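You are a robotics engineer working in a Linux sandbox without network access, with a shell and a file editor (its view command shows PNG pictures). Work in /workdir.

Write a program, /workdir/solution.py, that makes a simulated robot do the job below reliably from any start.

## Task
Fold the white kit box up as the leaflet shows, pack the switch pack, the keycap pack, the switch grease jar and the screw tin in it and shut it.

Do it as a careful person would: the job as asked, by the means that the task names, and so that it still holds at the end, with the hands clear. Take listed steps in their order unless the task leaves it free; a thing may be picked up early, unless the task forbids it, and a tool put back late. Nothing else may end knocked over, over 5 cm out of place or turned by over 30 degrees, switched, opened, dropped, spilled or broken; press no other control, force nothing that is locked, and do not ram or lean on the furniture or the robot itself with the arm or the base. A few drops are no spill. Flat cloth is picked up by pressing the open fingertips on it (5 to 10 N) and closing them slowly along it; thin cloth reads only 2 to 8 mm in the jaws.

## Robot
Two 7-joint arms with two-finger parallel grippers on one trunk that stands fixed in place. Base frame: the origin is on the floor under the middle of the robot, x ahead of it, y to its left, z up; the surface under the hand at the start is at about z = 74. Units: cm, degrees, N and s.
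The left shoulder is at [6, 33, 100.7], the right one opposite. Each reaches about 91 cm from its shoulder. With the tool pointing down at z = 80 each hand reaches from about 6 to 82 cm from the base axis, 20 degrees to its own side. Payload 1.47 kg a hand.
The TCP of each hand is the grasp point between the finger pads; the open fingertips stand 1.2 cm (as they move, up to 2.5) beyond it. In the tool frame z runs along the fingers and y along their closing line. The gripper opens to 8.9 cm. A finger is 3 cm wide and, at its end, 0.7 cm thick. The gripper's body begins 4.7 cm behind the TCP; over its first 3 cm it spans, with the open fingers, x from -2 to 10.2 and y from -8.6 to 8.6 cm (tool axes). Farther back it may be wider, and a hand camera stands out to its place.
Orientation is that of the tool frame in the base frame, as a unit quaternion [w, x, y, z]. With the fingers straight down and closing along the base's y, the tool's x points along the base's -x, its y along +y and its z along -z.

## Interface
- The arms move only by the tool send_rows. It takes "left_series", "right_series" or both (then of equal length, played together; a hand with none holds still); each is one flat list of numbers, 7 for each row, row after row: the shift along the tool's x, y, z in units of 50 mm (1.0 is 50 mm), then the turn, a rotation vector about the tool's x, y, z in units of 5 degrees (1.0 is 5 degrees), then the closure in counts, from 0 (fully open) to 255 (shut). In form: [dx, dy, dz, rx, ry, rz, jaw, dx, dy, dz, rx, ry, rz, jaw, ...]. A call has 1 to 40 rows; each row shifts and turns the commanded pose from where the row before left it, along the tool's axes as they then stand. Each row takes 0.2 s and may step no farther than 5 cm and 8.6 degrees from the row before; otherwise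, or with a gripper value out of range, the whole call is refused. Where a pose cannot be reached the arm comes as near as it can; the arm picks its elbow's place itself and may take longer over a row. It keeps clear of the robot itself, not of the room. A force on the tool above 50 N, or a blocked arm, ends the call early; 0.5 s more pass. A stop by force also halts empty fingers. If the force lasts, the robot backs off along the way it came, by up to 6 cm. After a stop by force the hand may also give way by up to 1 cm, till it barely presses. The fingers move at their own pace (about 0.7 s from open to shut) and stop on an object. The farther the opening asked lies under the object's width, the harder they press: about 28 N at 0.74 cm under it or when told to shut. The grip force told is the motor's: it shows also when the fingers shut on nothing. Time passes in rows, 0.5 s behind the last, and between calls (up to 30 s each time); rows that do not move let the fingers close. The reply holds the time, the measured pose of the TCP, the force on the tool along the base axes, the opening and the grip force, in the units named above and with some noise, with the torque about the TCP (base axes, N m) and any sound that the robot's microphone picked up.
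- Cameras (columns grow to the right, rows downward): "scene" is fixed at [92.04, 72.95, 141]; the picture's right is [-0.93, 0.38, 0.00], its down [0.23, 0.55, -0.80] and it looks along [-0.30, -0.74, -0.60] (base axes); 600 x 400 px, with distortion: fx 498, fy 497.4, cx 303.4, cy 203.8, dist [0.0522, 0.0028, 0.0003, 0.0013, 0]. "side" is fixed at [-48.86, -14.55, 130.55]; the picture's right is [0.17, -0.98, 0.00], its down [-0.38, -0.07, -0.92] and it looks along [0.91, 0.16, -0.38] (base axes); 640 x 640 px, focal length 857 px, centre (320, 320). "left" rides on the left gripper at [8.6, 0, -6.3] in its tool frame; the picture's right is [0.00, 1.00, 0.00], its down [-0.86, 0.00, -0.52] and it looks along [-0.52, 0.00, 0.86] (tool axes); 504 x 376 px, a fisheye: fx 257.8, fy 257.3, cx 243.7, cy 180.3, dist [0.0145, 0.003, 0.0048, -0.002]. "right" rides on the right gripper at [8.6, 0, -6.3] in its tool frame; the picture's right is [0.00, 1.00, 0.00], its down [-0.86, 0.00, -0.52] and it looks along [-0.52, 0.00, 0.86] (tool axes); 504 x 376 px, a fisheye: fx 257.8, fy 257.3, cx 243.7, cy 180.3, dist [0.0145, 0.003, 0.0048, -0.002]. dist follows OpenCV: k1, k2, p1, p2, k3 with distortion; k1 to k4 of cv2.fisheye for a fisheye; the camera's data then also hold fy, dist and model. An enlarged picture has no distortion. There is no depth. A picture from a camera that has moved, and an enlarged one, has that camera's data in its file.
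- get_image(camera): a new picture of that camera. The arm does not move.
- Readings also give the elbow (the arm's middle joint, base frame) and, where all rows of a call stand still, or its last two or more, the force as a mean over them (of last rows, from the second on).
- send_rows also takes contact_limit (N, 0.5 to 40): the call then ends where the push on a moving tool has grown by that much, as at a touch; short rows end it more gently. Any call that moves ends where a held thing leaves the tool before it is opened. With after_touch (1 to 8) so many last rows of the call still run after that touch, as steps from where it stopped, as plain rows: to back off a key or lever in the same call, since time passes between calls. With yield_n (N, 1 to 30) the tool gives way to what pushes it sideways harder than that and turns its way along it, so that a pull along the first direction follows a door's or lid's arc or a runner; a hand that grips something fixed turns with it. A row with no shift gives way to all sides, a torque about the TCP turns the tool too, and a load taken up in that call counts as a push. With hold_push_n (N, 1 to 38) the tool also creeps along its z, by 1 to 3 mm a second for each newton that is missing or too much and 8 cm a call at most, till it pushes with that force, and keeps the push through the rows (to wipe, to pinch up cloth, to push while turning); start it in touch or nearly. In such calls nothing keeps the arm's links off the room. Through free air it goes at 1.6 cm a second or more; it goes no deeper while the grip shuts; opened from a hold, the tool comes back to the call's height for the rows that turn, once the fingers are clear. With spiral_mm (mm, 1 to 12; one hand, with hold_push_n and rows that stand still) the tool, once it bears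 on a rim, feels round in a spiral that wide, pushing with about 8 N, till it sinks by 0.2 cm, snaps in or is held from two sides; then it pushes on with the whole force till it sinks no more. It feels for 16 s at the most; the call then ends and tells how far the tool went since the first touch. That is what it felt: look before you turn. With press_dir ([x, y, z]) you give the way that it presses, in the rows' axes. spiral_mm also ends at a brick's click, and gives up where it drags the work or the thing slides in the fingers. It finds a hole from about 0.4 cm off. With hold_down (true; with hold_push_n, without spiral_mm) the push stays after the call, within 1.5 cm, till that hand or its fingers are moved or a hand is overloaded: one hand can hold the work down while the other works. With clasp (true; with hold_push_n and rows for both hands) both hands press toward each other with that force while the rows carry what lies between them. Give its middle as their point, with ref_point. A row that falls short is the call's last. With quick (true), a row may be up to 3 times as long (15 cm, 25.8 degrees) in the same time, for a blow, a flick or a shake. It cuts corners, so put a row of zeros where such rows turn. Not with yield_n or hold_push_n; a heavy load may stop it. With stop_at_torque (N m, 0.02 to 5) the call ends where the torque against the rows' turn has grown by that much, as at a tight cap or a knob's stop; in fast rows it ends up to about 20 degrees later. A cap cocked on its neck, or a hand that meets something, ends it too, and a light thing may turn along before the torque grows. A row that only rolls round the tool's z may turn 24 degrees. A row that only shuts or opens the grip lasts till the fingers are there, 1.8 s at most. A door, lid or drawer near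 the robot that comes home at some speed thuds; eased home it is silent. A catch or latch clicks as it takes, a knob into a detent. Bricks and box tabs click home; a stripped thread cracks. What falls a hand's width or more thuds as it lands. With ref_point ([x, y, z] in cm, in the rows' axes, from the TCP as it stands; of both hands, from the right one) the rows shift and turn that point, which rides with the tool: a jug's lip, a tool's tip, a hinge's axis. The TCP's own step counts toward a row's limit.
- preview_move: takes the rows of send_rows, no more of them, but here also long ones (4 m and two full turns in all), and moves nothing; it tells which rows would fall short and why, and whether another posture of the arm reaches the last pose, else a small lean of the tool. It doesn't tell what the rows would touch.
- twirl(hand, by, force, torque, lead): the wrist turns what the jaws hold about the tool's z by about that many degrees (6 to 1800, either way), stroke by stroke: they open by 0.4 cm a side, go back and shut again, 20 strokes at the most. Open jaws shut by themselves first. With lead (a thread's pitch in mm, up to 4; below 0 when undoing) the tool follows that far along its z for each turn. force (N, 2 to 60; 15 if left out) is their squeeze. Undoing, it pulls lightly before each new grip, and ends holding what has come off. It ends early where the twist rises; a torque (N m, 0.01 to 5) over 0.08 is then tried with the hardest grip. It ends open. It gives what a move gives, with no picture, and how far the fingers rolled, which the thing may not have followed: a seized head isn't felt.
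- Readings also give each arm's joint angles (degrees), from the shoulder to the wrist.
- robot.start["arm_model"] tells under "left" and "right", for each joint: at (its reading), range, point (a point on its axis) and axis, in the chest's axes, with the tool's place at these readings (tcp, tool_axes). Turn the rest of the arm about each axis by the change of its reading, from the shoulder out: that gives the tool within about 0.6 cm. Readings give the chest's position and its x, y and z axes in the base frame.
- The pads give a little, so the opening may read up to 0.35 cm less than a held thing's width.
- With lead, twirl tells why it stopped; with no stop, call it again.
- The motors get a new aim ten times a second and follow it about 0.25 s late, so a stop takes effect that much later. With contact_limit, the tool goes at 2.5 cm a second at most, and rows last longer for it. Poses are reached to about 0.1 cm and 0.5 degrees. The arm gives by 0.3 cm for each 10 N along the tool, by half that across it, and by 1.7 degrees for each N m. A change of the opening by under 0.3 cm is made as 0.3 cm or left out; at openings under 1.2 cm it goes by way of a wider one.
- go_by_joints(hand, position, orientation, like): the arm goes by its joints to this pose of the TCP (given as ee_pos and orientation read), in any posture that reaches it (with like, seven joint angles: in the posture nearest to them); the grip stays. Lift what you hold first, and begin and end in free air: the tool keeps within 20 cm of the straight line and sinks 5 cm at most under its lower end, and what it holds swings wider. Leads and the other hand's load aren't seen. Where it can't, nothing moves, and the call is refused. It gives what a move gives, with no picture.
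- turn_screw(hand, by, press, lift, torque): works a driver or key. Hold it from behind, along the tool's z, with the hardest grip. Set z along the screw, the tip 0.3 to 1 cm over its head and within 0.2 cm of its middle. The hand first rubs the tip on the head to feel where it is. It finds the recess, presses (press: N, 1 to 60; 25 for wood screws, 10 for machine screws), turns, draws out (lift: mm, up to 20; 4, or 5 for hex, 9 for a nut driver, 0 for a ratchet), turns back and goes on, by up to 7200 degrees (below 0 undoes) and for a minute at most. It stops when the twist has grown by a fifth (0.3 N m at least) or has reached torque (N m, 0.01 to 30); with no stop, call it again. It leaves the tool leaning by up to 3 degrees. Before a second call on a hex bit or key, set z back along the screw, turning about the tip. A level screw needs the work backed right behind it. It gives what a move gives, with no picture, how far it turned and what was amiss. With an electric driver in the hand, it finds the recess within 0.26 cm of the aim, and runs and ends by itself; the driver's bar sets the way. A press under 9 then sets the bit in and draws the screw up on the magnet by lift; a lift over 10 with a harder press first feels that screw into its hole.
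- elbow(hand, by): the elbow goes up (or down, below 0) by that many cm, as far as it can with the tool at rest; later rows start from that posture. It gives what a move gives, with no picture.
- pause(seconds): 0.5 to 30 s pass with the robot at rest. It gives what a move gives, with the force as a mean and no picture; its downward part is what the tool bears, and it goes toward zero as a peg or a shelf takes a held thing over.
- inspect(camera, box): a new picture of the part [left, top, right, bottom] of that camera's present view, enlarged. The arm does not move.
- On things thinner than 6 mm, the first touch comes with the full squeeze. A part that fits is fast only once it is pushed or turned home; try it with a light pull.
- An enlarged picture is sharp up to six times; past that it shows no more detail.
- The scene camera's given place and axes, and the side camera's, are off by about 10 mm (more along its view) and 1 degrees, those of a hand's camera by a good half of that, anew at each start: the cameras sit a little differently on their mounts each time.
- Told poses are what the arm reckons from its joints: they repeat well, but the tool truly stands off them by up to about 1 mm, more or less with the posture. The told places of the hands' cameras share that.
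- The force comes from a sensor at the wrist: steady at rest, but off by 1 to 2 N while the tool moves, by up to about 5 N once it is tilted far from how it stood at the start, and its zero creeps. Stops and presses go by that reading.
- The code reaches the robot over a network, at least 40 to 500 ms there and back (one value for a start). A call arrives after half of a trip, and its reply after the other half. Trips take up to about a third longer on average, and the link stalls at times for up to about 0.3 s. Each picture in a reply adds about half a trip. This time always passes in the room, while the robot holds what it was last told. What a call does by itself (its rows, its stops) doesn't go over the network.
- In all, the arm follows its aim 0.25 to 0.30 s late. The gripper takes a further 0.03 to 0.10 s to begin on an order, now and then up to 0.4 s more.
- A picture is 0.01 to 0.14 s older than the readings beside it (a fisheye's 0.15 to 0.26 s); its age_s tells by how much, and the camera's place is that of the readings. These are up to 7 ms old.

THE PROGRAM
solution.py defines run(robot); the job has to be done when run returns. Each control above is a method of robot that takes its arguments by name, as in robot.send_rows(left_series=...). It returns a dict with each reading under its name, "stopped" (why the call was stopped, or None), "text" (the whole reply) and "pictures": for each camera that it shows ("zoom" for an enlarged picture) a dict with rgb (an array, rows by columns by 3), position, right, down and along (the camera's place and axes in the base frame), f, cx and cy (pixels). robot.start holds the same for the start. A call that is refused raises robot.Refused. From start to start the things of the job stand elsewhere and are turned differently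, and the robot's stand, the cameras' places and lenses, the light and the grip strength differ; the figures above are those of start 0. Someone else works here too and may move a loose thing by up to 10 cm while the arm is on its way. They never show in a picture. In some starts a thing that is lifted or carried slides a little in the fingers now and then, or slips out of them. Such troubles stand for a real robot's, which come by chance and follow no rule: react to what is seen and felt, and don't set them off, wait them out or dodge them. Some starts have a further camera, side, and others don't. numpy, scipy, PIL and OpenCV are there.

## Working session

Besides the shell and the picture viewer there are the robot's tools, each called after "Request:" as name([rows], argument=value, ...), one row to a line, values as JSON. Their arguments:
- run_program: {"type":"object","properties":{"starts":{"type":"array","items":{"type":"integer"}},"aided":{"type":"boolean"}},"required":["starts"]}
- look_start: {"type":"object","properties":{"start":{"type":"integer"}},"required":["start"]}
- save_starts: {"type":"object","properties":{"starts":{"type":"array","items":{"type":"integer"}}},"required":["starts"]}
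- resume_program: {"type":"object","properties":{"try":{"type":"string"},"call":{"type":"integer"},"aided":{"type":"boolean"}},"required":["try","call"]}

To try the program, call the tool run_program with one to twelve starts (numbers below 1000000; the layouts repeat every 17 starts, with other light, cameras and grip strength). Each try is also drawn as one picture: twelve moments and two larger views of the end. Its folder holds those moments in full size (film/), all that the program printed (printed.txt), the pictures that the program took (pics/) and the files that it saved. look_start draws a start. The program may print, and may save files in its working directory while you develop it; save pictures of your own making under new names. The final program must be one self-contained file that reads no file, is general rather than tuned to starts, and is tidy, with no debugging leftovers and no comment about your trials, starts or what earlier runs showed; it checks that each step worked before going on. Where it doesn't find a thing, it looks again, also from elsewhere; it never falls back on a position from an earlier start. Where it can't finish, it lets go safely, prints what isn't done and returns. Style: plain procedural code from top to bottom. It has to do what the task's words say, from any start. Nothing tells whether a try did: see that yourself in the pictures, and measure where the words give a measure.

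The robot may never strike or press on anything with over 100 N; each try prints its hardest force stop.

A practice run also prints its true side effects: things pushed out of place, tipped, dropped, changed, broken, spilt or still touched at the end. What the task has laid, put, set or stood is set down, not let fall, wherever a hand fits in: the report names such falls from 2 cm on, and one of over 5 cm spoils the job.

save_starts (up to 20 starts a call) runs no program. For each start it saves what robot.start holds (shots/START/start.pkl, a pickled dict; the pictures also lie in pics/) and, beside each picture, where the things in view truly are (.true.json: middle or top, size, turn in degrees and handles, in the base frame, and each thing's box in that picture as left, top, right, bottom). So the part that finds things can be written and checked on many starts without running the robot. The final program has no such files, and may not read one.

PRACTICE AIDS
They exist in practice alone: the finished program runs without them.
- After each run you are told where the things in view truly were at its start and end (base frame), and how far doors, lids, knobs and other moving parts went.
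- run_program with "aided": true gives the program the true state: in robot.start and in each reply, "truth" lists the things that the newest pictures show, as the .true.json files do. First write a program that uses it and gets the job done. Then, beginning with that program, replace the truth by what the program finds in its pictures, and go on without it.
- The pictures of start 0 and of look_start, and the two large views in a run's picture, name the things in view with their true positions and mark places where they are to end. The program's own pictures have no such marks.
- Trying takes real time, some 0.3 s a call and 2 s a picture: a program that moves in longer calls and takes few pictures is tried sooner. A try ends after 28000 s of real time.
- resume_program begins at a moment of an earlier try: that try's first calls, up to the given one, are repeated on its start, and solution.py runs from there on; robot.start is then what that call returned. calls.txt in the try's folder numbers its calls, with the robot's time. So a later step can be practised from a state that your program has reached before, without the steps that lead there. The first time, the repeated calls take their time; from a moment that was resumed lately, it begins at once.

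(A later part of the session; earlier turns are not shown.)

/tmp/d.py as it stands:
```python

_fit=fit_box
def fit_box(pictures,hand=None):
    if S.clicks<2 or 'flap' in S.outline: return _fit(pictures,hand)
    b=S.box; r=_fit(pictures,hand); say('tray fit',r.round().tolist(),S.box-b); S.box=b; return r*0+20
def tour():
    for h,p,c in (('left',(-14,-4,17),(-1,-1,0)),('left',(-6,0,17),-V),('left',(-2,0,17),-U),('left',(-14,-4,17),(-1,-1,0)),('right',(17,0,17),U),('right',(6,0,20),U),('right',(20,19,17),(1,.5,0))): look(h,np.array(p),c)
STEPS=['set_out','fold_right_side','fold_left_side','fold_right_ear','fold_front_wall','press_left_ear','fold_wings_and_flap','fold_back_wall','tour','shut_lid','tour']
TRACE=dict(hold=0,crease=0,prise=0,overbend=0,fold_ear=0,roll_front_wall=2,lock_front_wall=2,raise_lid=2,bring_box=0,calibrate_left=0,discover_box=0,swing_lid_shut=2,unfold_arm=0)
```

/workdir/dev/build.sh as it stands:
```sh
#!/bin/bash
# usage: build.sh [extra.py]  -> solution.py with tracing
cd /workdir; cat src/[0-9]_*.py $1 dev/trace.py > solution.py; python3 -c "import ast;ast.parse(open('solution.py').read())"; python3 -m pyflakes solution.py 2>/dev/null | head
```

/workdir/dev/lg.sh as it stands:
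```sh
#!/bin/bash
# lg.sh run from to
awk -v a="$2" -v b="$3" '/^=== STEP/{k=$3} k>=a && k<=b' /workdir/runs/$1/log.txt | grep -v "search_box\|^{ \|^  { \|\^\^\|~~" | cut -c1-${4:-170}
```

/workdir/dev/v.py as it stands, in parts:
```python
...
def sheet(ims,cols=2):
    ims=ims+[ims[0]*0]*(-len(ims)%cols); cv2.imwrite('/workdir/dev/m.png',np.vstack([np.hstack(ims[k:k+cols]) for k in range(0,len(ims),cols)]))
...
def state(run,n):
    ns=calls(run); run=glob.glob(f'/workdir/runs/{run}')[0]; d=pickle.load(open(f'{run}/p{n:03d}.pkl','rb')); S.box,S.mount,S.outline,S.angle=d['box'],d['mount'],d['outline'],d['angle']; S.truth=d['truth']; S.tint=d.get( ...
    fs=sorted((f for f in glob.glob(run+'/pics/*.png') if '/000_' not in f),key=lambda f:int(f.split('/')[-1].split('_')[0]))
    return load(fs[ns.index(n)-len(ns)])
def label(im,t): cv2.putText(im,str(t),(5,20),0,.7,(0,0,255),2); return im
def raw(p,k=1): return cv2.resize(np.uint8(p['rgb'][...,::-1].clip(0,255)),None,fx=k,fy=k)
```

Request:
run_program(starts=[4,6,13,1], aided=true)

```text
start 4: the program ran to its end; ended at 499 s after 225 calls; force stops 0; side effects: none; picture: runs/055_start4/film.png
truly, at the start (base frame, cm): white kit box middle [44.7, -11.1, 74.1], turned -138.0 degrees; switch pack middle [62.7, 4.8, 74.9], turned -118.0 degrees; white kit box inside top [44.8, -11.2, 74.3], turned -138.0 degrees; keycap pack middle [63.4, 23.6, 74.8], turned 49.0 degrees; switch grease jar middle [59.2, 13.8, 75.0], turned 123.0 degrees; screw tin middle [69.0, 16.3, 74.8], turned -104.0 degrees; white kit box back wall middle [50.4, -17.5, 74.1], turned to -0.0 degrees (shut 90.0, open 0.0); white kit box right back ear middle [41.0, -25.8, 74.1], turned to 0.0 degrees (shut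 90.0, open 0.0); white kit box lid middle [55.8, -23.4, 74.1], turned to -0.0 degrees (shut 90.0, open 0.0); white kit box right side middle [35.3, -19.5, 74.1], turned to 0.0 degrees (shut 90.0, open 0.0); white kit box right lid wing middle [47.5, -31.3, 74.1], turned to 0.0 degrees (shut 90.0, open 0.0); white kit box front wall middle [38.9, -4.7, 74.1], turned to -0.0 degrees (shut 90.0, open 0.0); white kit box lid flap middle [60.9, -29.1, 74.1], turned to 0.0 degrees (shut 90.0, open 0.0); white kit box left back ear middle [59.7, -9.0, 74.1], turned to 0.0 degrees (shut 90.0, open 0.0); white kit box right front ear middle [29.5, -13.0, 74.1], turned to -0.0 degrees (shut 90.0, open 0.0); white kit box left lid wing middle [64.5, -16.0, 74.1], turned to 0.0 degrees (shut 90.0, open 0.0)
truly, at the end (base frame, cm): white kit box middle [39.4, -4.3, 74.1], turned -149.0 degrees; switch pack middle [62.7, 4.8, 74.9], turned -118.0 degrees; white kit box inside top [39.5, -4.5, 74.3], turned -149.0 degrees; keycap pack middle [63.4, 23.6, 74.8], turned 49.0 degrees; switch grease jar middle [59.2, 13.8, 75.0], turned 123.0 degrees; screw tin middle [69.0, 16.3, 74.8], turned -104.0 degrees; white kit box back wall middle [43.8, -11.7, 74.2], turned to 0.1 degrees (shut 90.0, open 0.0); white kit box left back ear middle [50.0, -5.7, 77.2], turned to 72.1 degrees (shut 90.0, open 0.0); white kit box right back ear middle [35.5, -14.6, 77.3], turned to 68.4 degrees (shut 90.0, open 0.0); white kit box lid middle [48.0, -18.6, 74.2], turned to -0.2 degrees (shut 90.0, open 0.0); white kit box left side middle [48.7, 1.3, 76.5], turned to 72.8 degrees (shut 90.0, open 0.0); white kit box right side middle [30.0, -10.0, 76.4], turned to 69.0 degrees (shut 90.0,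 open 0.0); white kit box left front ear middle [42.9, 5.6, 77.3], turned to 72.4 degrees (shut 90.0, open 0.0); white kit box front wall middle [34.9, 3.0, 74.2], turned to 0.1 degrees (shut 90.0, open 0.0); white kit box right front ear middle [28.8, -3.0, 77.4], turned to 73.6 degrees (shut 90.0, open 0.0); white kit box left lid wing middle [57.9, -12.9, 74.2], turned to 0.0 degrees (shut 90.0, open 0.0)
truly, parts that move: white kit box back wall turns from 90 (shut) to 0 (open) degrees: -0 at the start, -0.3 to 0.3 on the way, 0.1 at the end; white kit box right back ear turns from 90 (shut) to 0 (open) degrees: 0 at the start, -7.4 to 131.1 on the way, 68.4 at the end; white kit box lid turns from 90 (shut) to 0 (open) degrees: -0 at the start, -0.2 to 0.2 on the way, -0.2 at the end; white kit box right side turns from 90 (shut) to 0 (open) degrees: 0 at the start, 0 to 138.6 on the way, 69 at the end; white kit box right lid wing turns from 90 (shut) to 0 (open) degrees: 0 at the start, 0 to 0 on the way, 0 at the end; white kit box front wall turns from 90 (shut) to 0 (open) degrees: -0 at the start, -0 to 0.5 on the way, 0.1 at the end; white kit box lid flap turns from 90 (shut) to 0 (open) degrees: 0 at the start, 0 to 0 on the way, -0 at the end; white kit box left back ear turns from 90 (shut) to 0 (open) degrees: 0 at the start, -6.4 to 138.1 on the way, 72.1 at the end

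start 6: the program ran to its end; ended at 131 s after 63 calls; force stops 2, the hardest at 50 N; side effects: parts box is still touched; picture: runs/055_start6/film.png
truly, at the start (base frame, cm): white kit box middle [41.3, -9.1, 74.1], turned -146.0 degrees; switch pack middle [59.9, 1.9, 74.9], turned -106.0 degrees; white kit box inside top [41.4, -9.3, 74.3], turned -146.0 degrees; keycap pack middle [59.5, 16.7, 74.8], turned -156.0 degrees; switch grease jar middle [55.4, 9.7, 75.0], turned -143.0 degrees; screw tin middle [71.2, 14.5, 74.8], turned -84.0 degrees; white kit box back wall middle [46.1, -16.2, 74.1], turned to -0.0 degrees (shut 90.0, open 0.0); white kit box right back ear middle [35.7, -23.2, 74.1], turned to 0.0 degrees (shut 90.0, open 0.0); white kit box right lid wing middle [41.3, -29.5, 74.1], turned to 0.0 degrees (shut 90.0, open 0.0); white kit box lid middle [50.6, -22.9, 74.1], turned to -0.0 degrees (shut 90.0, open 0.0); white kit box right side middle [30.9, -16.2, 74.1], turned to 0.0 degrees (shut 90.0, open 0.0); white kit box left front ear middle [46.8, 5.2, 74.1], turned to -0.0 degrees (shut 90.0, open 0.0); white kit box lid flap middle [54.9, -29.2, 74.1], turned to 0.0 degrees (shut 90.0, open 0.0); white kit box left back ear middle [56.5, -9.1, 74.1], turned to 0.0 degrees (shut 90.0, open 0.0); white kit box front wall middle [36.5, -2.0, 74.1], turned to -0.0 degrees (shut 90.0, open 0.0); white kit box left lid wing middle [60.3, -16.7, 74.1], turned to 0.0 degrees (shut 90.0, open 0.0)
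truly, at the end (base frame, cm): white kit box middle [42.2, -8.6, 74.1], turned -146.0 degrees; switch pack middle [59.9, 1.9, 74.9], turned -106.0 degrees; white kit box inside top [42.3, -8.8, 74.3], turned -146.0 degrees; keycap pack middle [59.5, 16.7, 74.8], turned -156.0 degrees; switch grease jar middle [55.4, 9.7, 75.0], turned -143.0 degrees; screw tin middle [71.2, 14.5, 74.8], turned -84.0 degrees; white kit box left side middle [52.6, -1.6, 74.2], turned to 0.5 degrees (shut 90.0, open 0.0); white kit box front wall middle [37.4, -1.5, 74.2], turned to 0.0 degrees (shut 90.0, open 0.0); white kit box back wall middle [47.0, -15.7, 74.1], turned to 0.0 degrees (shut 90.0, open 0.0); white kit box wall top middle [35.9, 0.8, 74.2], turned to -0.0 degrees (shut 90.0, open 0.0); white kit box left front ear middle [47.8, 5.6, 74.2], turned to 0.0 degrees (shut 90.0, open 0.0); white kit box left back ear middle [57.4, -8.7, 74.2], turned to 0.1 degrees (shut 90.0, open 0.0); white kit box right side middle [31.8, -15.6, 74.3], turned to 3.8 degrees (shut 90.0, open 0.0); white kit box inner wall middle [34.4, 3.0, 74.1], turned to -0.0 degrees (shut 90.0, open 0.0); white kit box right back ear middle [36.5, -22.7, 74.3], turned to 0.0 degrees (shut 90.0, open 0.0); white kit box right front ear middle [26.9, -8.3, 74.3], turned to -0.0 degrees (shut 90.0, open 0.0)
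truly, parts that move: white kit box back wall turns from 90 (shut) to 0 (open) degrees: -0 at the start, -0 to 0.1 on the way, 0 at the end; white kit box right back ear turns from 90 (shut) to 0 (open) degrees: 0 at the start, 0 to 0 on the way, 0 at the end; white kit box right lid wing turns from 90 (shut) to 0 (open) degrees: 0 at the start, 0 to 0 on the way, 0 at the end; white kit box lid turns from 90 (shut) to 0 (open) degrees: -0 at the start, -0 to -0 on the way, -0 at the end; white kit box right side turns from 90 (shut) to 0 (open) degrees: 0 at the start, 0 to 3.8 on the way, 3.8 at the end; white kit box left front ear turns from 90 (shut) to 0 (open) degrees: -0 at the start, -0 to -0 on the way, 0 at the end; white kit box lid flap turns from 90 (shut) to 0 (open) degrees: 0 at the start, 0 to 0 on the way, 0 at the end; white kit box left back ear turns from 90 (shut) to 0 (open) degrees: 0 at the start, 0 to 0.1 on the way, 0.1 at the end

start 13: the program ran to its end; ended at 397 s after 209 calls; force stops 0; side effects: none; picture: runs/055_start13/film.png
truly, at the start (base frame, cm): white kit box middle [43.1, -17.9, 74.1], turned -80.0 degrees; switch pack middle [36.7, 7.1, 74.9], turned 129.0 degrees; white kit box inside top [43.3, -17.9, 74.3], turned -80.0 degrees; keycap pack middle [46.4, 5.8, 74.8], turned -97.0 degrees; switch grease jar middle [53.8, 22.8, 75.0], turned 82.0 degrees; screw tin middle [53.0, 5.3, 74.8], turned 20.0 degrees; white kit box front wall middle [34.6, -19.5, 74.1], turned to -0.0 degrees (shut 90.0, open 0.0); kit box leaflet middle [68.5, 20.9, 87.3], turned -89.0 degrees; white kit box wall top middle [32.0, -19.9, 74.1], turned to -0.0 degrees (shut 90.0, open 0.0); white kit box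 right side middle [45.4, -30.3, 74.1], turned to 0.0 degrees (shut 90.0, open 0.0); white kit box back wall middle [51.5, -16.3, 74.1], turned to -0.0 degrees (shut 90.0, open 0.0); white kit box inner wall middle [29.3, -20.4, 74.1], turned to -0.0 degrees (shut 90.0, open 0.0); white kit box right front ear middle [36.8, -31.8, 74.1], turned to -0.0 degrees (shut 90.0, open 0.0); white kit box right back ear middle [53.7, -28.7, 74.1], turned to 0.0 degrees (shut 90.0, open 0.0); white kit box left side middle [40.8, -5.5, 74.1], turned to 0.0 degrees (shut 90.0, open 0.0); white kit box left front ear middle [32.2, -7.1, 74.1], turned to -0.0 degrees (shut 90.0, open 0.0)
truly, at the end (base frame, cm): white kit box middle [40.4, -15.3, 74.2], turned -122.0 degrees; switch pack middle [36.7, 7.2, 74.9], turned 128.0 degrees; white kit box inside top [40.5, -15.4, 74.3], turned -122.0 degrees; keycap pack middle [46.4, 5.8, 74.8], turned -97.0 degrees; switch grease jar middle [53.8, 22.8, 75.0], turned 82.0 degrees; screw tin middle [53.0, 5.3, 74.8], turned 20.0 degrees; white kit box back wall middle [47.7, -19.8, 74.2], turned to 0.1 degrees (shut 90.0, open 0.0); white kit box left back ear middle [50.4, -11.6, 77.2], turned to 73.1 degrees (shut 90.0, open 0.0); white kit box right back ear middle [41.6, -26.0, 77.2], turned to 70.7 degrees (shut 90.0, open 0.0); white kit box left side middle [46.1, -6.0, 76.5], turned to 72.4 degrees (shut 90.0, open 0.0); white kit box lid middle [54.5, -24.0, 74.2], turned to -0.2 degrees (shut 90.0, open 0.0); white kit box right side middle [34.6, -24.5, 76.5], turned to 72.7 degrees (shut 90.0, open 0.0); white kit box left front ear middle [39.0, -4.8, 77.3], turned to 72.4 degrees (shut 90.0, open 0.0); white kit box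 front wall middle [33.1, -10.8, 74.2], turned to -0.0 degrees (shut 90.0, open 0.0); white kit box right front ear middle [30.4, -18.7, 77.3], turned to 72.7 degrees (shut 90.0, open 0.0); white kit box left lid wing middle [60.8, -14.4, 74.2], turned to 0.2 degrees (shut 90.0, open 0.0)
truly, parts that move: white kit box front wall turns from 90 (shut) to 0 (open) degrees: -0 at the start, -0.1 to 0.1 on the way, -0 at the end; white kit box wall top turns from 90 (shut) to 0 (open) degrees: -0 at the start, -0 to 0.4 on the way, 0.4 at the end; white kit box right side turns from 90 (shut) to 0 (open) degrees: 0 at the start, 0 to 139.7 on the way, 72.7 at the end; white kit box back wall turns from 90 (shut) to 0 (open) degrees: -0 at the start, -0 to 0.2 on the way, 0.1 at the end; white kit box inner wall turns from 90 (shut) to 0 (open) degrees: -0 at the start, -0 to 0.6 on the way, 0.6 at the end; white kit box right front ear turns from 90 (shut) to 0 (open) degrees: -0 at the start, -9.6 to 139.8 on the way, 72.7 at the end; white kit box right back ear turns from 90 (shut) to 0 (open) degrees: 0 at the start, -9.6 to 135.8 on the way, 70.7 at the end; white kit box left side turns from 90 (shut) to 0 (open) degrees: 0 at the start, 0 to 138.5 on the way, 72.4 at the end

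start 1: the program ran to its end; ended at 375 s after 216 calls; force stops 0; side effects: none; picture: runs/055_start1/film.png
truly, at the start (base frame, cm): white kit box middle [57.2, -13.8, 74.1], turned -135.0 degrees; switch pack middle [80.0, 8.3, 74.9], turned -21.0 degrees; white kit box inside top [57.3, -13.9, 74.3], turned -135.0 degrees; keycap pack middle [66.4, 7.5, 74.8], turned 141.0 degrees; switch grease jar middle [86.8, 14.8, 75.0], turned -174.0 degrees; screw tin middle [75.9, -1.9, 74.8], turned -38.0 degrees; white kit box right front ear middle [42.1, -16.5, 74.1], turned to -0.0 degrees (shut 90.0, open 0.0); white kit box right side middle [48.3, -22.7, 74.1], turned to 0.0 degrees (shut 90.0, open 0.0); white kit box front wall middle [51.1, -7.7, 74.1], turned to -0.0 degrees (shut 90.0, open 0.0); white kit box wall top middle [49.2, -5.8, 74.1], turned to -0.0 degrees (shut 90.0, open 0.0); white kit box right back ear middle [54.3, -28.7, 74.1], turned to 0.0 degrees (shut 90.0, open 0.0); white kit box inner wall middle [47.3, -3.9, 74.1], turned to -0.0 degrees (shut 90.0, open 0.0); white kit box back wall middle [63.2, -19.9, 74.1], turned to -0.0 degrees (shut 90.0, open 0.0); white kit box right lid wing middle [61.0, -33.9, 74.1], turned to 0.0 degrees (shut 90.0, open 0.0); white kit box left front ear middle [59.9, 1.3, 74.1], turned to -0.0 degrees (shut 90.0, open 0.0); white kit box lid middle [68.9, -25.6, 74.1], turned to -0.0 degrees (shut 90.0, open 0.0)
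truly, at the end (base frame, cm): white kit box middle [48.7, -12.3, 74.2], turned -135.0 degrees; switch pack middle [80.0, 8.3, 74.9], turned -21.0 degrees; white kit box inside top [48.9, -12.4, 74.3], turned -135.0 degrees; keycap pack middle [66.4, 7.5, 74.8], turned 141.0 degrees; switch grease jar middle [86.8, 14.8, 75.0], turned -174.0 degrees; screw tin middle [75.9, -1.9, 74.8], turned -38.0 degrees; white kit box back wall middle [54.8, -18.4, 74.2], turned to 0.1 degrees (shut 90.0, open 0.0); white kit box right back ear middle [47.5, -23.1, 77.2], turned to 69.8 degrees (shut 90.0, open 0.0); white kit box left back ear middle [59.6, -10.9, 77.3], turned to 71.7 degrees (shut 90.0, open 0.0); white kit box right side middle [41.0, -20.0, 76.4], turned to 71.8 degrees (shut 90.0, open 0.0); white kit box lid middle [60.5, -24.1, 74.2], turned to -0.1 degrees (shut 90.0, open 0.0); white kit box left side middle [56.6, -4.5, 76.4], turned to 67.7 degrees (shut 90.0, open 0.0); white kit box front wall middle [42.7, -6.2, 74.1], turned to -0.1 degrees (shut 90.0, open 0.0); white kit box right front ear middle [38.1, -13.4, 77.3], turned to 71.3 degrees (shut 90.0, open 0.0); white kit box left front ear middle [50.0, -1.4, 77.4], turned to 69.3 degrees (shut 90.0, open 0.0); white kit box right lid wing middle [52.5, -32.4, 74.2], turned to 0.0 degrees (shut 90.0, open 0.0)
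truly, parts that move: white kit box right front ear turns from 90 (shut) to 0 (open) degrees: -0 at the start, -7.6 to 137.4 on the way, 71.3 at the end; white kit box right side turns from 90 (shut) to 0 (open) degrees: 0 at the start, 0 to 138.7 on the way, 71.8 at the end; white kit box front wall turns from 90 (shut) to 0 (open) degrees: -0 at the start, -0.1 to 0.4 on the way, -0.1 at the end; white kit box wall top turns from 90 (shut) to 0 (open) degrees: -0 at the start, -0.5 to 0.3 on the way, 0.2 at the end; white kit box right back ear turns from 90 (shut) to 0 (open) degrees: 0 at the start, -7.6 to 134.6 on the way, 69.8 at the end; white kit box inner wall turns from 90 (shut) to 0 (open) degrees: -0 at the start, -0.6 to 0.5 on the way, 0.5 at the end; white kit box back wall turns from 90 (shut) to 0 (open) degrees: -0 at the start, -0.6 to 0.2 on the way, 0.1 at the end; white kit box right lid wing turns from 90 (shut) to 0 (open) degrees: 0 at the start, 0 to 0 on the way, 0 at the end
```

```bash
cd /workdir; dev/lg.sh 055_start6 0 9 220 | tail -30; for r in 4 13 1; do echo; dev/lg.sh 055_start$r 4 9 200 | grep -v "File\|try:\|isidentifier" | tail -22; done
```

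```text
} discover_box  ->  call 14 t 28.6 
} work_place  -> [  37.82  -11.48 -138.64] call 14 t 28.6 
=== STEP 1 fold_right_side call 15 t 30.5
  fit 20 [[52, 36]] [  41.3    -9.12 -145.24] err(-0.01,-0.02,-0.8)
  bear left tip [-4.44 -0.12  0.56] F [ 1.41  0.97 22.4 ] q [67.3, 34.9, -29.4, 109.3, 45.8, 45.5, 42.2]
  fit 26 [[52, 36]] [  41.3    -9.13 -145.3 ] err(-0.02,-0.02,-0.7)
} hold left 25 ->  call 26 t 62.7 
  } prise right -> False call 33 t 78.4 rs=2
  angle 36 0 | rs=2
    >> 38 ['stopped in row 4 (right hand): the force on the tool passed its limit at 50 N (the readings are from after the stop); the commanded pose is now the me']
  } prise right -> False call 42 t 94.9 rs=4
  angle 45 0 | rs=4
    >> 47 ['stopped in row 4 (right hand): the force on the tool passed its limit at 50 N (the readings are from after the stop); the commanded pose is now the me']
  } prise right -> False call 51 t 111.7 rs=4
  angle 54 0 | rs=4
  } prise right -> False call 60 t 128.2 rs=4
  angle 63 0 | rs=4
Traceback (most recent call last):
  File "solution.py", line 1024, in run
    exec(name+'()' if name.isidentifier() else name,globals())
  File "<string>", line 1, in <module>
  File "solution.py", line 859, in fold_right_side
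    crease("right", "right side", 8)
  File "solution.py", line 1002, in g
    try: r=f(*a,**k)
  File "solution.py", line 697, in crease
    raise Stuck(f"the {name} did not stay up")
<run_path>.Stuck: the right side did not stay up

END {'calls': 63, 'pics': 10} t 130.7 real 348 rs=4

  . 207 l 6 tip [ -1.95 -17.24  -0.98] F [ 0.29 -0.88 -0.2 ] w 0.0 rbe=68 rs=69 lbe=72 rfe=74 ls=73 lfe=72
  . 208 l 38 tip [-2.   -3.29  5.25] F [ 0.31 -0.65 -0.5 ] w 0.0 rbe=68 rs=69 lbe=72 rfe=74 ls=73 lfe=72
  . 209 l 11 tip [-2.   -5.9   5.26] F [ 0.31 -0.65 -0.5 ] w 4.64 rbe=68 rs=69 lbe=72 rfe=74 ls=73 lfe=72
  . 210 l 4 tip [-2.08 -5.14  3.8 ] F [ 0.27 -0.52 -0.6 ] w 4.36 rbe=68 rs=69 lbe=72 rfe=74 ls=73 lfe=72
  . 211 l 3 tip [-2.02 -4.9   3.05] F [ 0.36 -0.57 -0.3 ] w 3.72 rbe=68 rs=69 lbe=72 rfe=74 ls=73 lfe=72
  . 212 l 5 tip [-2.01 -5.    1.96] F [ 0.27 -0.52 -0.5 ] w 2.73 rbe=68 rs=69 lbe=72 rfe=74 ls=73 lfe=72
  . 213 l 4 tip [-2.07 -5.5   1.51] F [ 0.38 -0.34 -0.5 ] w 1.61 rbe=68 rs=69 lbe=72 rfe=74 ls=73 lfe=72
  . 214 l 4 tip [-2.02 -5.83  1.45] F [ 0.24 -0.38 -0.5 ] w 0.0 rbe=68 rs=69 lbe=72 rfe=74 ls=73 lfe=72
} roll_front_wall  ->  call 214 t 482.5 rbe=68 rs=69 lbe=72 rfe=74 ls=73 lfe=72
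  . 215 l 2 tip [-2.04 -6.31  1.45] F [ 0.43 -0.26 -0.3 ] w 0.0 rbe=68 rs=69 lbe=72 rfe=74 ls=73 lfe=72
  . 216 l 2 tip [-2.03 -6.3   1.46] F [ 0.43 -0.26 -0.3 ] w 0.0 rbe=68 rs=69 lbe=72 rfe=74 ls=73 lfe=72
  . 217 l 2 tip [-2.03 -6.3   1.46] F [ 0.34 -0.21 -0.3 ] w 0.0 rbe=68 rs=69 lbe=72 rfe=74 ls=73 lfe=72
} lock_front_wall  -> False call 217 t 486.0 rbe=68 rs=69 lbe=72 rfe=74 ls=73 lfe=72
  . 218 l 2 tip [-2.03 -6.3   1.46] F [ 0.39 -0.12 -0.4 ] w 0.0 rbe=68 rs=69 lbe=72 rfe=74 ls=73 lfe=72
  . 219 l 2 tip [-2.03 -6.3   1.46] F [ 0.43 -0.26 -0.4 ] w 0.0 rbe=68 rs=69 lbe=72 rfe=74 ls=73 lfe=72
  . 220 l 2 tip [-2.03 -6.3   1.46] F [ 0.26 -0.15 -0.4 ] w 0.0 rbe=68 rs=69 lbe=72 rfe=74 ls=73 lfe=72
} lock_front_wall  -> False call 220 t 489.6 rbe=68 rs=69 lbe=72 rfe=74 ls=73 lfe=72
Traceback (most recent call last):
<run_path>.Stuck: the front wall's tabs did not click home

END {'calls': 225, 'pics': 35} t 499.1 real 967 rbe=68 rs=69 lbe=72 rfe=74 ls=73 lfe=72

  . 190 l 6 tip [ -1.93 -17.26  -0.92] F [ 0.21 -0.34 -0.7 ] w 0.0 rs=73 rfe=73 rbe=71 ls=72 lfe=72 lbe=73
  . 191 l 38 tip [-2.19 -3.31  5.08] F [ 0.1  -0.17 -0.4 ] w 0.0 rs=73 rfe=73 rbe=71 ls=72 lfe=72 lbe=73
  . 192 l 11 tip [-2.23 -5.89  5.14] F [ 0.41 -0.1  -0.5 ] w 4.64 rs=73 iw=1 rfe=73 rbe=71 ls=72 lfe=72 lbe=73
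  . 193 l 4 tip [-2.17 -5.12  3.74] F [ 0.19 -0.12 -0.1 ] w 4.35 rs=73 iw=1 rfe=73 rbe=71 ls=72 lfe=72 lbe=73
  . 194 l 3 tip [-2.14 -4.73  2.89] F [ 0.16 -0.26 -0.4 ] w 3.96 rs=73 iw=1 rfe=73 rbe=71 ls=72 lfe=72 lbe=73
  . 195 l 5 tip [-2.13 -5.02  1.86] F [ 0.02 -0.22 -0.1 ] w 2.72 rs=73 iw=1 rfe=73 rbe=71 ls=72 lfe=72 lbe=73
  . 196 l 4 tip [-2.02 -5.47  1.46] F [ 0.79  0.25 -0.3 ] w 1.63 rs=73 iw=1 rfe=73 rbe=71 ls=72 lfe=72 lbe=73
  . 197 l 4 tip [-2.05 -5.8   1.35] F [ 0.05 -0.09 -0.5 ] w 0.0 rs=73 iw=1 rfe=73 rbe=71 ls=72 lfe=72 lbe=73
} roll_front_wall  ->  call 197 t 381.3 rs=73 iw=1 rfe=73 rbe=71 ls=72 lfe=72 lbe=73
  . 198 l 2 tip [-2.04 -6.3   1.29] F [ 0.1  -0.17 -0.5 ] w 0.0 rs=73 iw=1 rfe=73 rbe=71 ls=72 lfe=72 lbe=73
  . 199 l 2 tip [-2.04 -6.29  1.3 ] F [ 0.1  -0.17 -0.5 ] w 0.0 rs=73 iw=1 rfe=73 rbe=71 ls=72 lfe=72 lbe=73
  . 200 l 2 tip [-2.04 -6.29  1.3 ] F [ 0.19 -0.12 -0.5 ] w 0.0 rs=73 iw=1 rfe=73 rbe=71 ls=72 lfe=72 lbe=73
} lock_front_wall  -> False call 200 t 384.5 rs=73 iw=1 rfe=73 rbe=71 ls=72 lfe=72 lbe=73
  . 201 l 2 tip [-2.03 -6.34  1.23] F [-0.03 -0.14 -0.4 ] w 0.0 rs=73 iw=1 rfe=73 rbe=71 ls=72 lfe=72 lbe=73
  . 202 l 2 tip [-2.02 -6.33  1.24] F [ 0.07 -0.31 -0.5 ] w 0.0 rs=73 iw=1 rfe=73 rbe=71 ls=72 lfe=72 lbe=73
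  . 203 l 2 tip [-2.02 -6.33  1.23] F [ 0.1  -0.17 -0.6 ] w 0.0 rs=73 iw=1 rfe=73 rbe=71 ls=72 lfe=72 lbe=73
} lock_front_wall  -> False call 203 t 387.6 rs=73 iw=1 rfe=73 rbe=71 ls=72 lfe=72 lbe=73
Traceback (most recent call last):
<run_path>.Stuck: the front wall's tabs did not click home

END {'calls': 209, 'pics': 34} t 397.1 real 832 rs=73 iw=1 rfe=73 rbe=71 ls=72 lfe=72 lbe=73

  . 197 l 6 tip [ -1.9  -17.14  -1.06] F [0.21 0.49 0.5 ] w 0.0 rfe=71 rs=72 rbe=70 lfe=69 ls=68 lbe=72
  . 198 l 38 tip [-2.07 -3.39  5.21] F [0.14 0.71 0.5 ] w 0.0 rfe=71 rs=72 rbe=70 lfe=69 ls=68 lbe=72
  . 199 l 11 tip [-2.01 -5.92  5.29] F [0.07 0.64 0.6 ] w 4.65 rfe=71 rs=72 rbe=70 lfe=69 ls=68 lbe=72
  . 200 l 4 tip [-2.06 -5.09  3.89] F [0.21 0.64 0.4 ] w 4.31 rfe=71 rs=72 rbe=70 lfe=69 ls=68 lbe=72
  . 201 l 3 tip [-2.06 -4.8   3.06] F [0.07 0.49 0.5 ] w 3.75 rfe=71 rs=72 rbe=70 lfe=69 ls=68 lbe=72
  . 202 l 5 tip [-2.06 -5.03  1.98] F [0.29 0.71 0.5 ] w 2.72 rfe=71 rs=72 rbe=70 lfe=69 ls=68 lbe=72
  . 203 l 4 tip [-2.03 -5.48  1.65] F [0.21 0.49 0.5 ] w 1.57 rfe=71 rs=72 rbe=70 lfe=69 ls=68 lbe=72
  . 204 l 4 tip [-2.08 -5.84  1.49] F [0.21 0.64 0.4 ] w 0.0 rfe=71 rs=72 rbe=70 lfe=69 ls=68 lbe=72
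} roll_front_wall  ->  call 204 t 360.0 rfe=71 rs=72 rbe=70 lfe=69 ls=68 lbe=72
  . 205 l 2 tip [-2.03 -6.28  1.58] F [0.14 0.42 0.6 ] w 0.0 rfe=71 rs=72 rbe=70 lfe=69 ls=68 lbe=72
  . 206 l 2 tip [-2.02 -6.28  1.56] F [0.14 0.42 0.6 ] w 0.0 rfe=71 rs=72 rbe=70 lfe=69 ls=68 lbe=72
  . 207 l 2 tip [-2.02 -6.28  1.56] F [0.14 0.42 0.7 ] w 0.0 rfe=71 rs=72 rbe=70 lfe=69 ls=68 lbe=72
} lock_front_wall  -> False call 207 t 363.0 rfe=71 rs=72 rbe=70 lfe=69 ls=68 lbe=72
  . 208 l 2 tip [-2.02 -6.28  1.56] F [0.14 0.28 0.6 ] w 0.0 rfe=71 rs=72 rbe=70 lfe=69 ls=68 lbe=72
  . 209 l 2 tip [-2.02 -6.28  1.56] F [0.28 0.42 0.7 ] w 0.0 rfe=71 rs=72 rbe=70 lfe=69 ls=68 lbe=72
  . 210 l 2 tip [-2.01 -6.32  1.58] F [0.21 0.49 0.8 ] w 0.0 rfe=71 rs=72 rbe=70 lfe=69 ls=68 lbe=72
} lock_front_wall  -> False call 210 t 366.0 rfe=71 rs=72 rbe=70 lfe=69 ls=68 lbe=72
Traceback (most recent call last):
<run_path>.Stuck: the front wall's tabs did not click home

END {'calls': 216, 'pics': 34} t 375.3 real 795 rfe=71 rs=72 rbe=70 lfe=69 ls=68 lbe=72
```

```bash
cd /workdir; for r in 4 13 1; do echo; dev/lg.sh 055_start$r 4 9 150 | grep -v "File\|try:\|isidentifier" | grep -B1 -A4 "fold_ear left right" | cut -c1-130;  dev/lg.sh 055_start$r 4 9 150 | grep -A3 "} hold"|cut -c1-130; done; dev/lg.sh 055_start4 1 4 150 | grep "fit\|bring\|>>"; grep -n "" runs/055_start6/calls.txt | sed -n 26,42p | cut -c1-200
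```

```text
  angle 166 80 | rbe=68 rs=69 lbe=72 rfe=74 ls=73 lfe=72
} fold_ear left right side -1 ->  call 166 t 388.7 rbe=68 rs=69 lbe=72 rfe=74 ls=73 lfe=72
  . 167 l 14 tip [ -1.9  -17.49  -1.  ] F [-0.17 -0.48 -0.2 ] w 0.0 rbe=68 rs=69 lbe=72 rfe=74 ls=73 lfe=72
  . 168 l 1 tip [ -2.06 -17.45  -0.97] F [ 0.07 -0.86 -0.4 ] w 0.0 rbe=68 rs=69 lbe=72 rfe=74 ls=73 lfe=72
  . 169 l 6 tip [ -2.03 -17.24  -0.97] F [-0.07 -0.89 -0.3 ] w 0.0 rbe=68 rs=69 lbe=72 rfe=74 ls=73 wt=-1 lfe=72 iw=-1
  . 170 l 38 tip [-2.   -3.33  5.26] F [ 0.45 -0.62 -0.7 ] w 0.0 rbe=68 rs=69 lbe=72 rfe=74 ls=73 lfe=72 iw=-1
} hold right 30 ->  call 154 t 359.2 rbe=69 rs=70 lbe=72 ls=73 lfe=73
  angle 160 0 | rbe=68 rs=73 lbe=72 rfe=71 ls=73 lfe=73
  angle 160 0 | rbe=68 rs=73 lbe=72 rfe=71 ls=73 lfe=73
  angle 166 0 | rbe=68 rs=69 lbe=72 rfe=74 ls=73 lfe=72
--
} hold right 30 ->  call 204 t 456.1 rbe=68 rs=69 lbe=72 rfe=74 ls=73 lfe=72
  . 205 l 16 tip [ -1.98 -17.46  -0.89] F [ 0.05 -0.5  -0.2 ] w 0.0 rbe=68 rs=69 lbe=72 rfe=74 ls=73 lfe=72
  . 206 l 1 tip [ -1.97 -17.48  -0.95] F [ 0.29 -0.29 -0.3 ] w 0.0 rbe=68 rs=69 lbe=72 rfe=74 ls=73 lfe=72
  . 207 l 6 tip [ -1.95 -17.24  -0.98] F [ 0.29 -0.88 -0.2 ] w 0.0 rbe=68 rs=69 lbe=72 rfe=74 ls=73 lfe=72

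  angle 150 68 | rs=73 rfe=73 rbe=71 ls=72 lfe=72 lbe=73
} fold_ear left right side -1 ->  call 150 t 296.3 rs=73 rfe=73 rbe=71 ls=72 lfe=72 lbe=73
  . 151 l 14 tip [ -1.97 -17.36  -1.  ] F [ 0.31 -0.51 -0.3 ] w 0.0 rs=73 rfe=73 rbe=71 ls=72 lfe=72 lbe=73
  . 152 l 1 tip [ -1.96 -17.41  -0.99] F [ 0.26 -0.43 -0.2 ] w 0.0 rs=73 rfe=73 rbe=71 ls=72 lfe=72 lbe=73
  . 153 l 6 tip [ -1.93 -17.23  -1.  ] F [ 0.1  -0.17 -0.2 ] w 0.0 rs=73 rfe=73 rbe=71 ls=72 lfe=72 lbe=73
  . 154 l 38 tip [-2.3  -3.35  5.17] F [ 0.41 -0.1  -0.2 ] w 0.0 rs=73 rfe=73 rbe=71 ls=72 lfe=72 lbe=73
} hold right 30 ->  call 144 t 280.9 rs=72 rfe=-1 rbe=71 ls=72 lfe=72 lbe=73
  angle 150 0 | rs=73 rfe=73 rbe=71 ls=72 lfe=72 lbe=73
  angle 150 68 | rs=73 rfe=73 rbe=71 ls=72 lfe=72 lbe=73
} fold_ear left right side -1 ->  call 150 t 296.3 rs=73 rfe=73 rbe=71 ls=72 lfe=72 lbe=73
--
} hold right 30 ->  call 187 t 356.8 rs=73 rfe=73 rbe=71 ls=72 lfe=72 lbe=73
  . 188 l 16 tip [ -1.88 -17.46  -0.93] F [ 0.16 -0.26 -0.8 ] w 0.0 rs=73 rfe=73 rbe=71 ls=72 lfe=72 lbe=73
  . 189 l 1 tip [ -2.01 -17.44  -0.89] F [ 0.67 -0.53 -0.8 ] w 0.0 rs=73 rfe=73 rbe=71 ls=72 lfe=72 lbe=73
  . 190 l 6 tip [ -1.93 -17.26  -0.92] F [ 0.21 -0.34 -0.7 ] w 0.0 rs=73 rfe=73 rbe=71 ls=72 lfe=72 lbe=73

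  angle 157 74 | rfe=71 rs=72 rbe=70 lfe=69 ls=68 lbe=72
} fold_ear left right side -1 ->  call 157 t 276.5 rfe=71 rs=72 rbe=70 lfe=69 ls=68 lbe=72
  . 158 l 14 tip [ -2.07 -17.37  -1.  ] F [0.28 0.14 0.7 ] w 0.0 rfe=71 rs=72 rbe=70 lfe=69 ls=68 lbe=72
  . 159 l 1 tip [ -2.02 -17.39  -0.92] F [0.35 0.21 0.8 ] w 0.0 rfe=71 rs=72 rbe=70 lfe=69 ls=68 lbe=72
  . 160 l 6 tip [ -1.98 -17.1   -0.96] F [0.57 0.56 0.6 ] w 0.0 rfe=71 rs=72 rbe=70 iw=-1 lfe=69 ls=68 lbe=72
  . 161 l 38 tip [-1.86 -3.32  5.2 ] F [0.36 0.49 0.7 ] w 0.0 rfe=71 rs=72 rbe=70 iw=-1 lfe=69 ls=68 lbe=72
} hold right 30 ->  call 150 t 260.8 rfe=-1 rs=71 rbe=70 lfe=70 ls=68 lbe=72
  angle 157 0 | rfe=71 rs=72 rbe=70 lfe=69 ls=68 lbe=72
  angle 157 74 | rfe=71 rs=72 rbe=70 lfe=69 ls=68 lbe=72
} fold_ear left right side -1 ->  call 157 t 276.5 rfe=71 rs=72 rbe=70 lfe=69 ls=68 lbe=72
--
} hold right 30 ->  call 195 t 336.2 rfe=71 rs=72 rbe=70 lfe=69 ls=68 lbe=72
  . 196 l 16 tip [ -1.97 -17.39  -1.02] F [0.14 0.42 0.8 ] w 0.0 rfe=71 rs=72 rbe=70 lfe=69 ls=68 lbe=72
  . 197 l 6 tip [ -1.9  -17.14  -1.06] F [0.21 0.49 0.5 ] w 0.0 rfe=71 rs=72 rbe=70 lfe=69 ls=68 lbe=72
  . 198 l 38 tip [-2.07 -3.39  5.21] F [0.14 0.71 0.5 ] w 0.0 rfe=71 rs=72 rbe=70 lfe=69 ls=68 lbe=72
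  fit 18 [[64, 40]] [  44.6   -11.07 -137.8 ] err(-0.05,0.09,-0.2)
  fit 24 [[63, 39]] [  44.6   -11.07 -137.8 ] err(-0.05,0.09,-0.2)
  fit 46 [[31, 34]] [  44.6   -11.11 -137.76] err(-0.08,0.06,-0.2)
  fit 58 [[26, 34]] [  39.39   -4.14 -148.63] err(-0.12,0.02,-0.4)
} bring_box  ->  call 58 t 136.6 rbe=-1 rs=72 rfe=-1
  fit 74 [[59, 27], [60, 41], [53, 22], [21, 15]] [  39.68   -4.17 -149.37] err(0.12,-0.15,0.4)
  fit 81 [[26, 28], [47, 30]] [  39.57   -4.11 -149.21] err(0.05,-0.05,0.2)
  fit 87 [[47, 30]] [  39.63   -4.22 -149.3 ] err(0.06,-0.17,0.3)
  fit 122 [[26, 34], [15, 23]] [  39.47   -4.21 -148.96] err(0.05,-0.05,-0.0)
  fit 128 [[28, 34]] [  39.4    -4.21 -148.59] err(-0.01,-0.01,-0.4)
  fit 145 [[26, 33], [14, 20]] [  39.44   -4.24 -148.93] err(0.02,-0.05,-0.1)
} bring_box  ->  call 145 t 344.7 rbe=69 rs=70 lbe=72 ls=73 lfe=73
  fit 149 [[25, 33], [16, 22]] [  39.47   -4.22 -148.99] err(0.05,-0.06,-0.0)
  fit 154 [[16, 20]] [  39.49   -4.3  -149.25] err(0.03,-0.13,0.2)
  fit 194 [[25, 34], [16, 25]] [  39.41   -4.31 -149.  ] err(0.00,-0.02,-0.0)
} bring_box  ->  call 194 t 440.5 rbe=68 rs=69 lbe=72 rfe=74 ls=73 lfe=72
  fit 198 [[27, 33], [16, 24]] [  39.41   -4.3  -148.91] err(0.01,-0.01,-0.1)
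  fit 204 [[16, 22]] [  39.45   -4.32 -149.27] err(0.04,-0.04,0.3)
26:26 62.9 s get_image
27:27 67.1 s send_rows
28:28 68.1 s send_rows
29:29 69.6 s send_rows
30:30 70.8 s send_rows
31:31 73.1 s send_rows
32:32 76.7 s send_rows
33:33 78.4 s send_rows
34:34 80.0 s send_rows
35:35 80.9 s send_rows
36:36 81.1 s get_image
37:37 84.6 s send_rows
38:38 86.1 s send_rows
39:39 87.2 s send_rows
40:40 89.6 s send_rows
41:41 93.1 s send_rows
42:42 94.9 s send_rows
```

View /workdir/runs/055_start6/film.png

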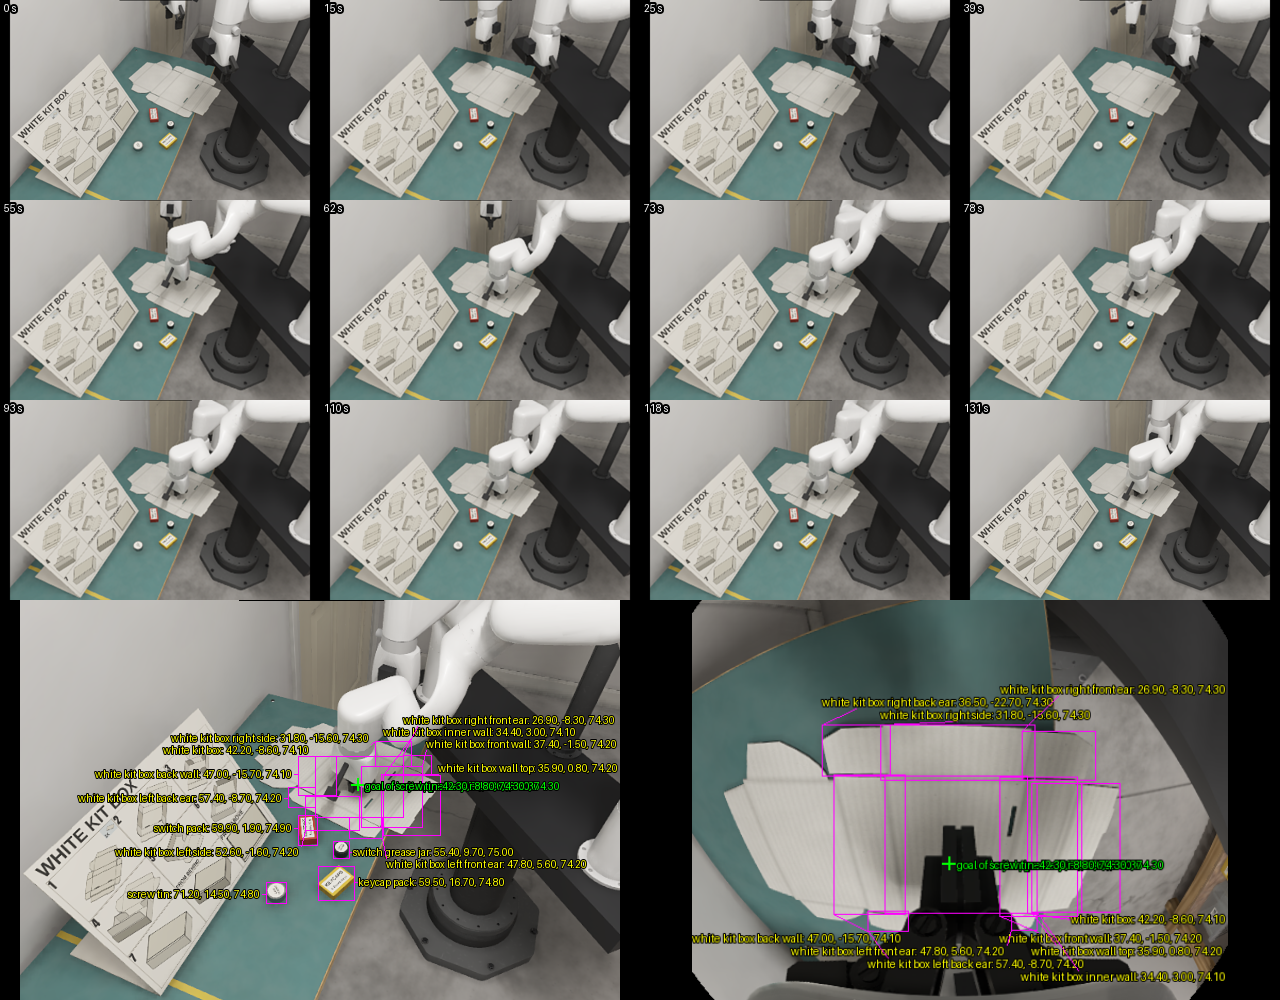

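```bash
cd /workdir; python3 - <<'P'
exec(open('dev/v.py').read())
ims=[]
for r,n in (('055_start4',160),('055_start4',166),('055_start13',150),('055_start1',157)):
    p=state(r,n); ims.append(label(raw(p,1.25),f'{r} {n}'))
sheet(ims)
P
sed -i 's/prise=0/prise=2/; s/hold=0/hold=1/' /tmp/d.py; sed 's/^STEPS=.*/STEPS=["set_out","fold_right_side"]/' /tmp/d.py > /tmp/p.py; sed -i 's/e\[:150\]/e[:260]/' dev/trace.py; dev/build.sh /tmp/p.py
```

```text
(no output)
```

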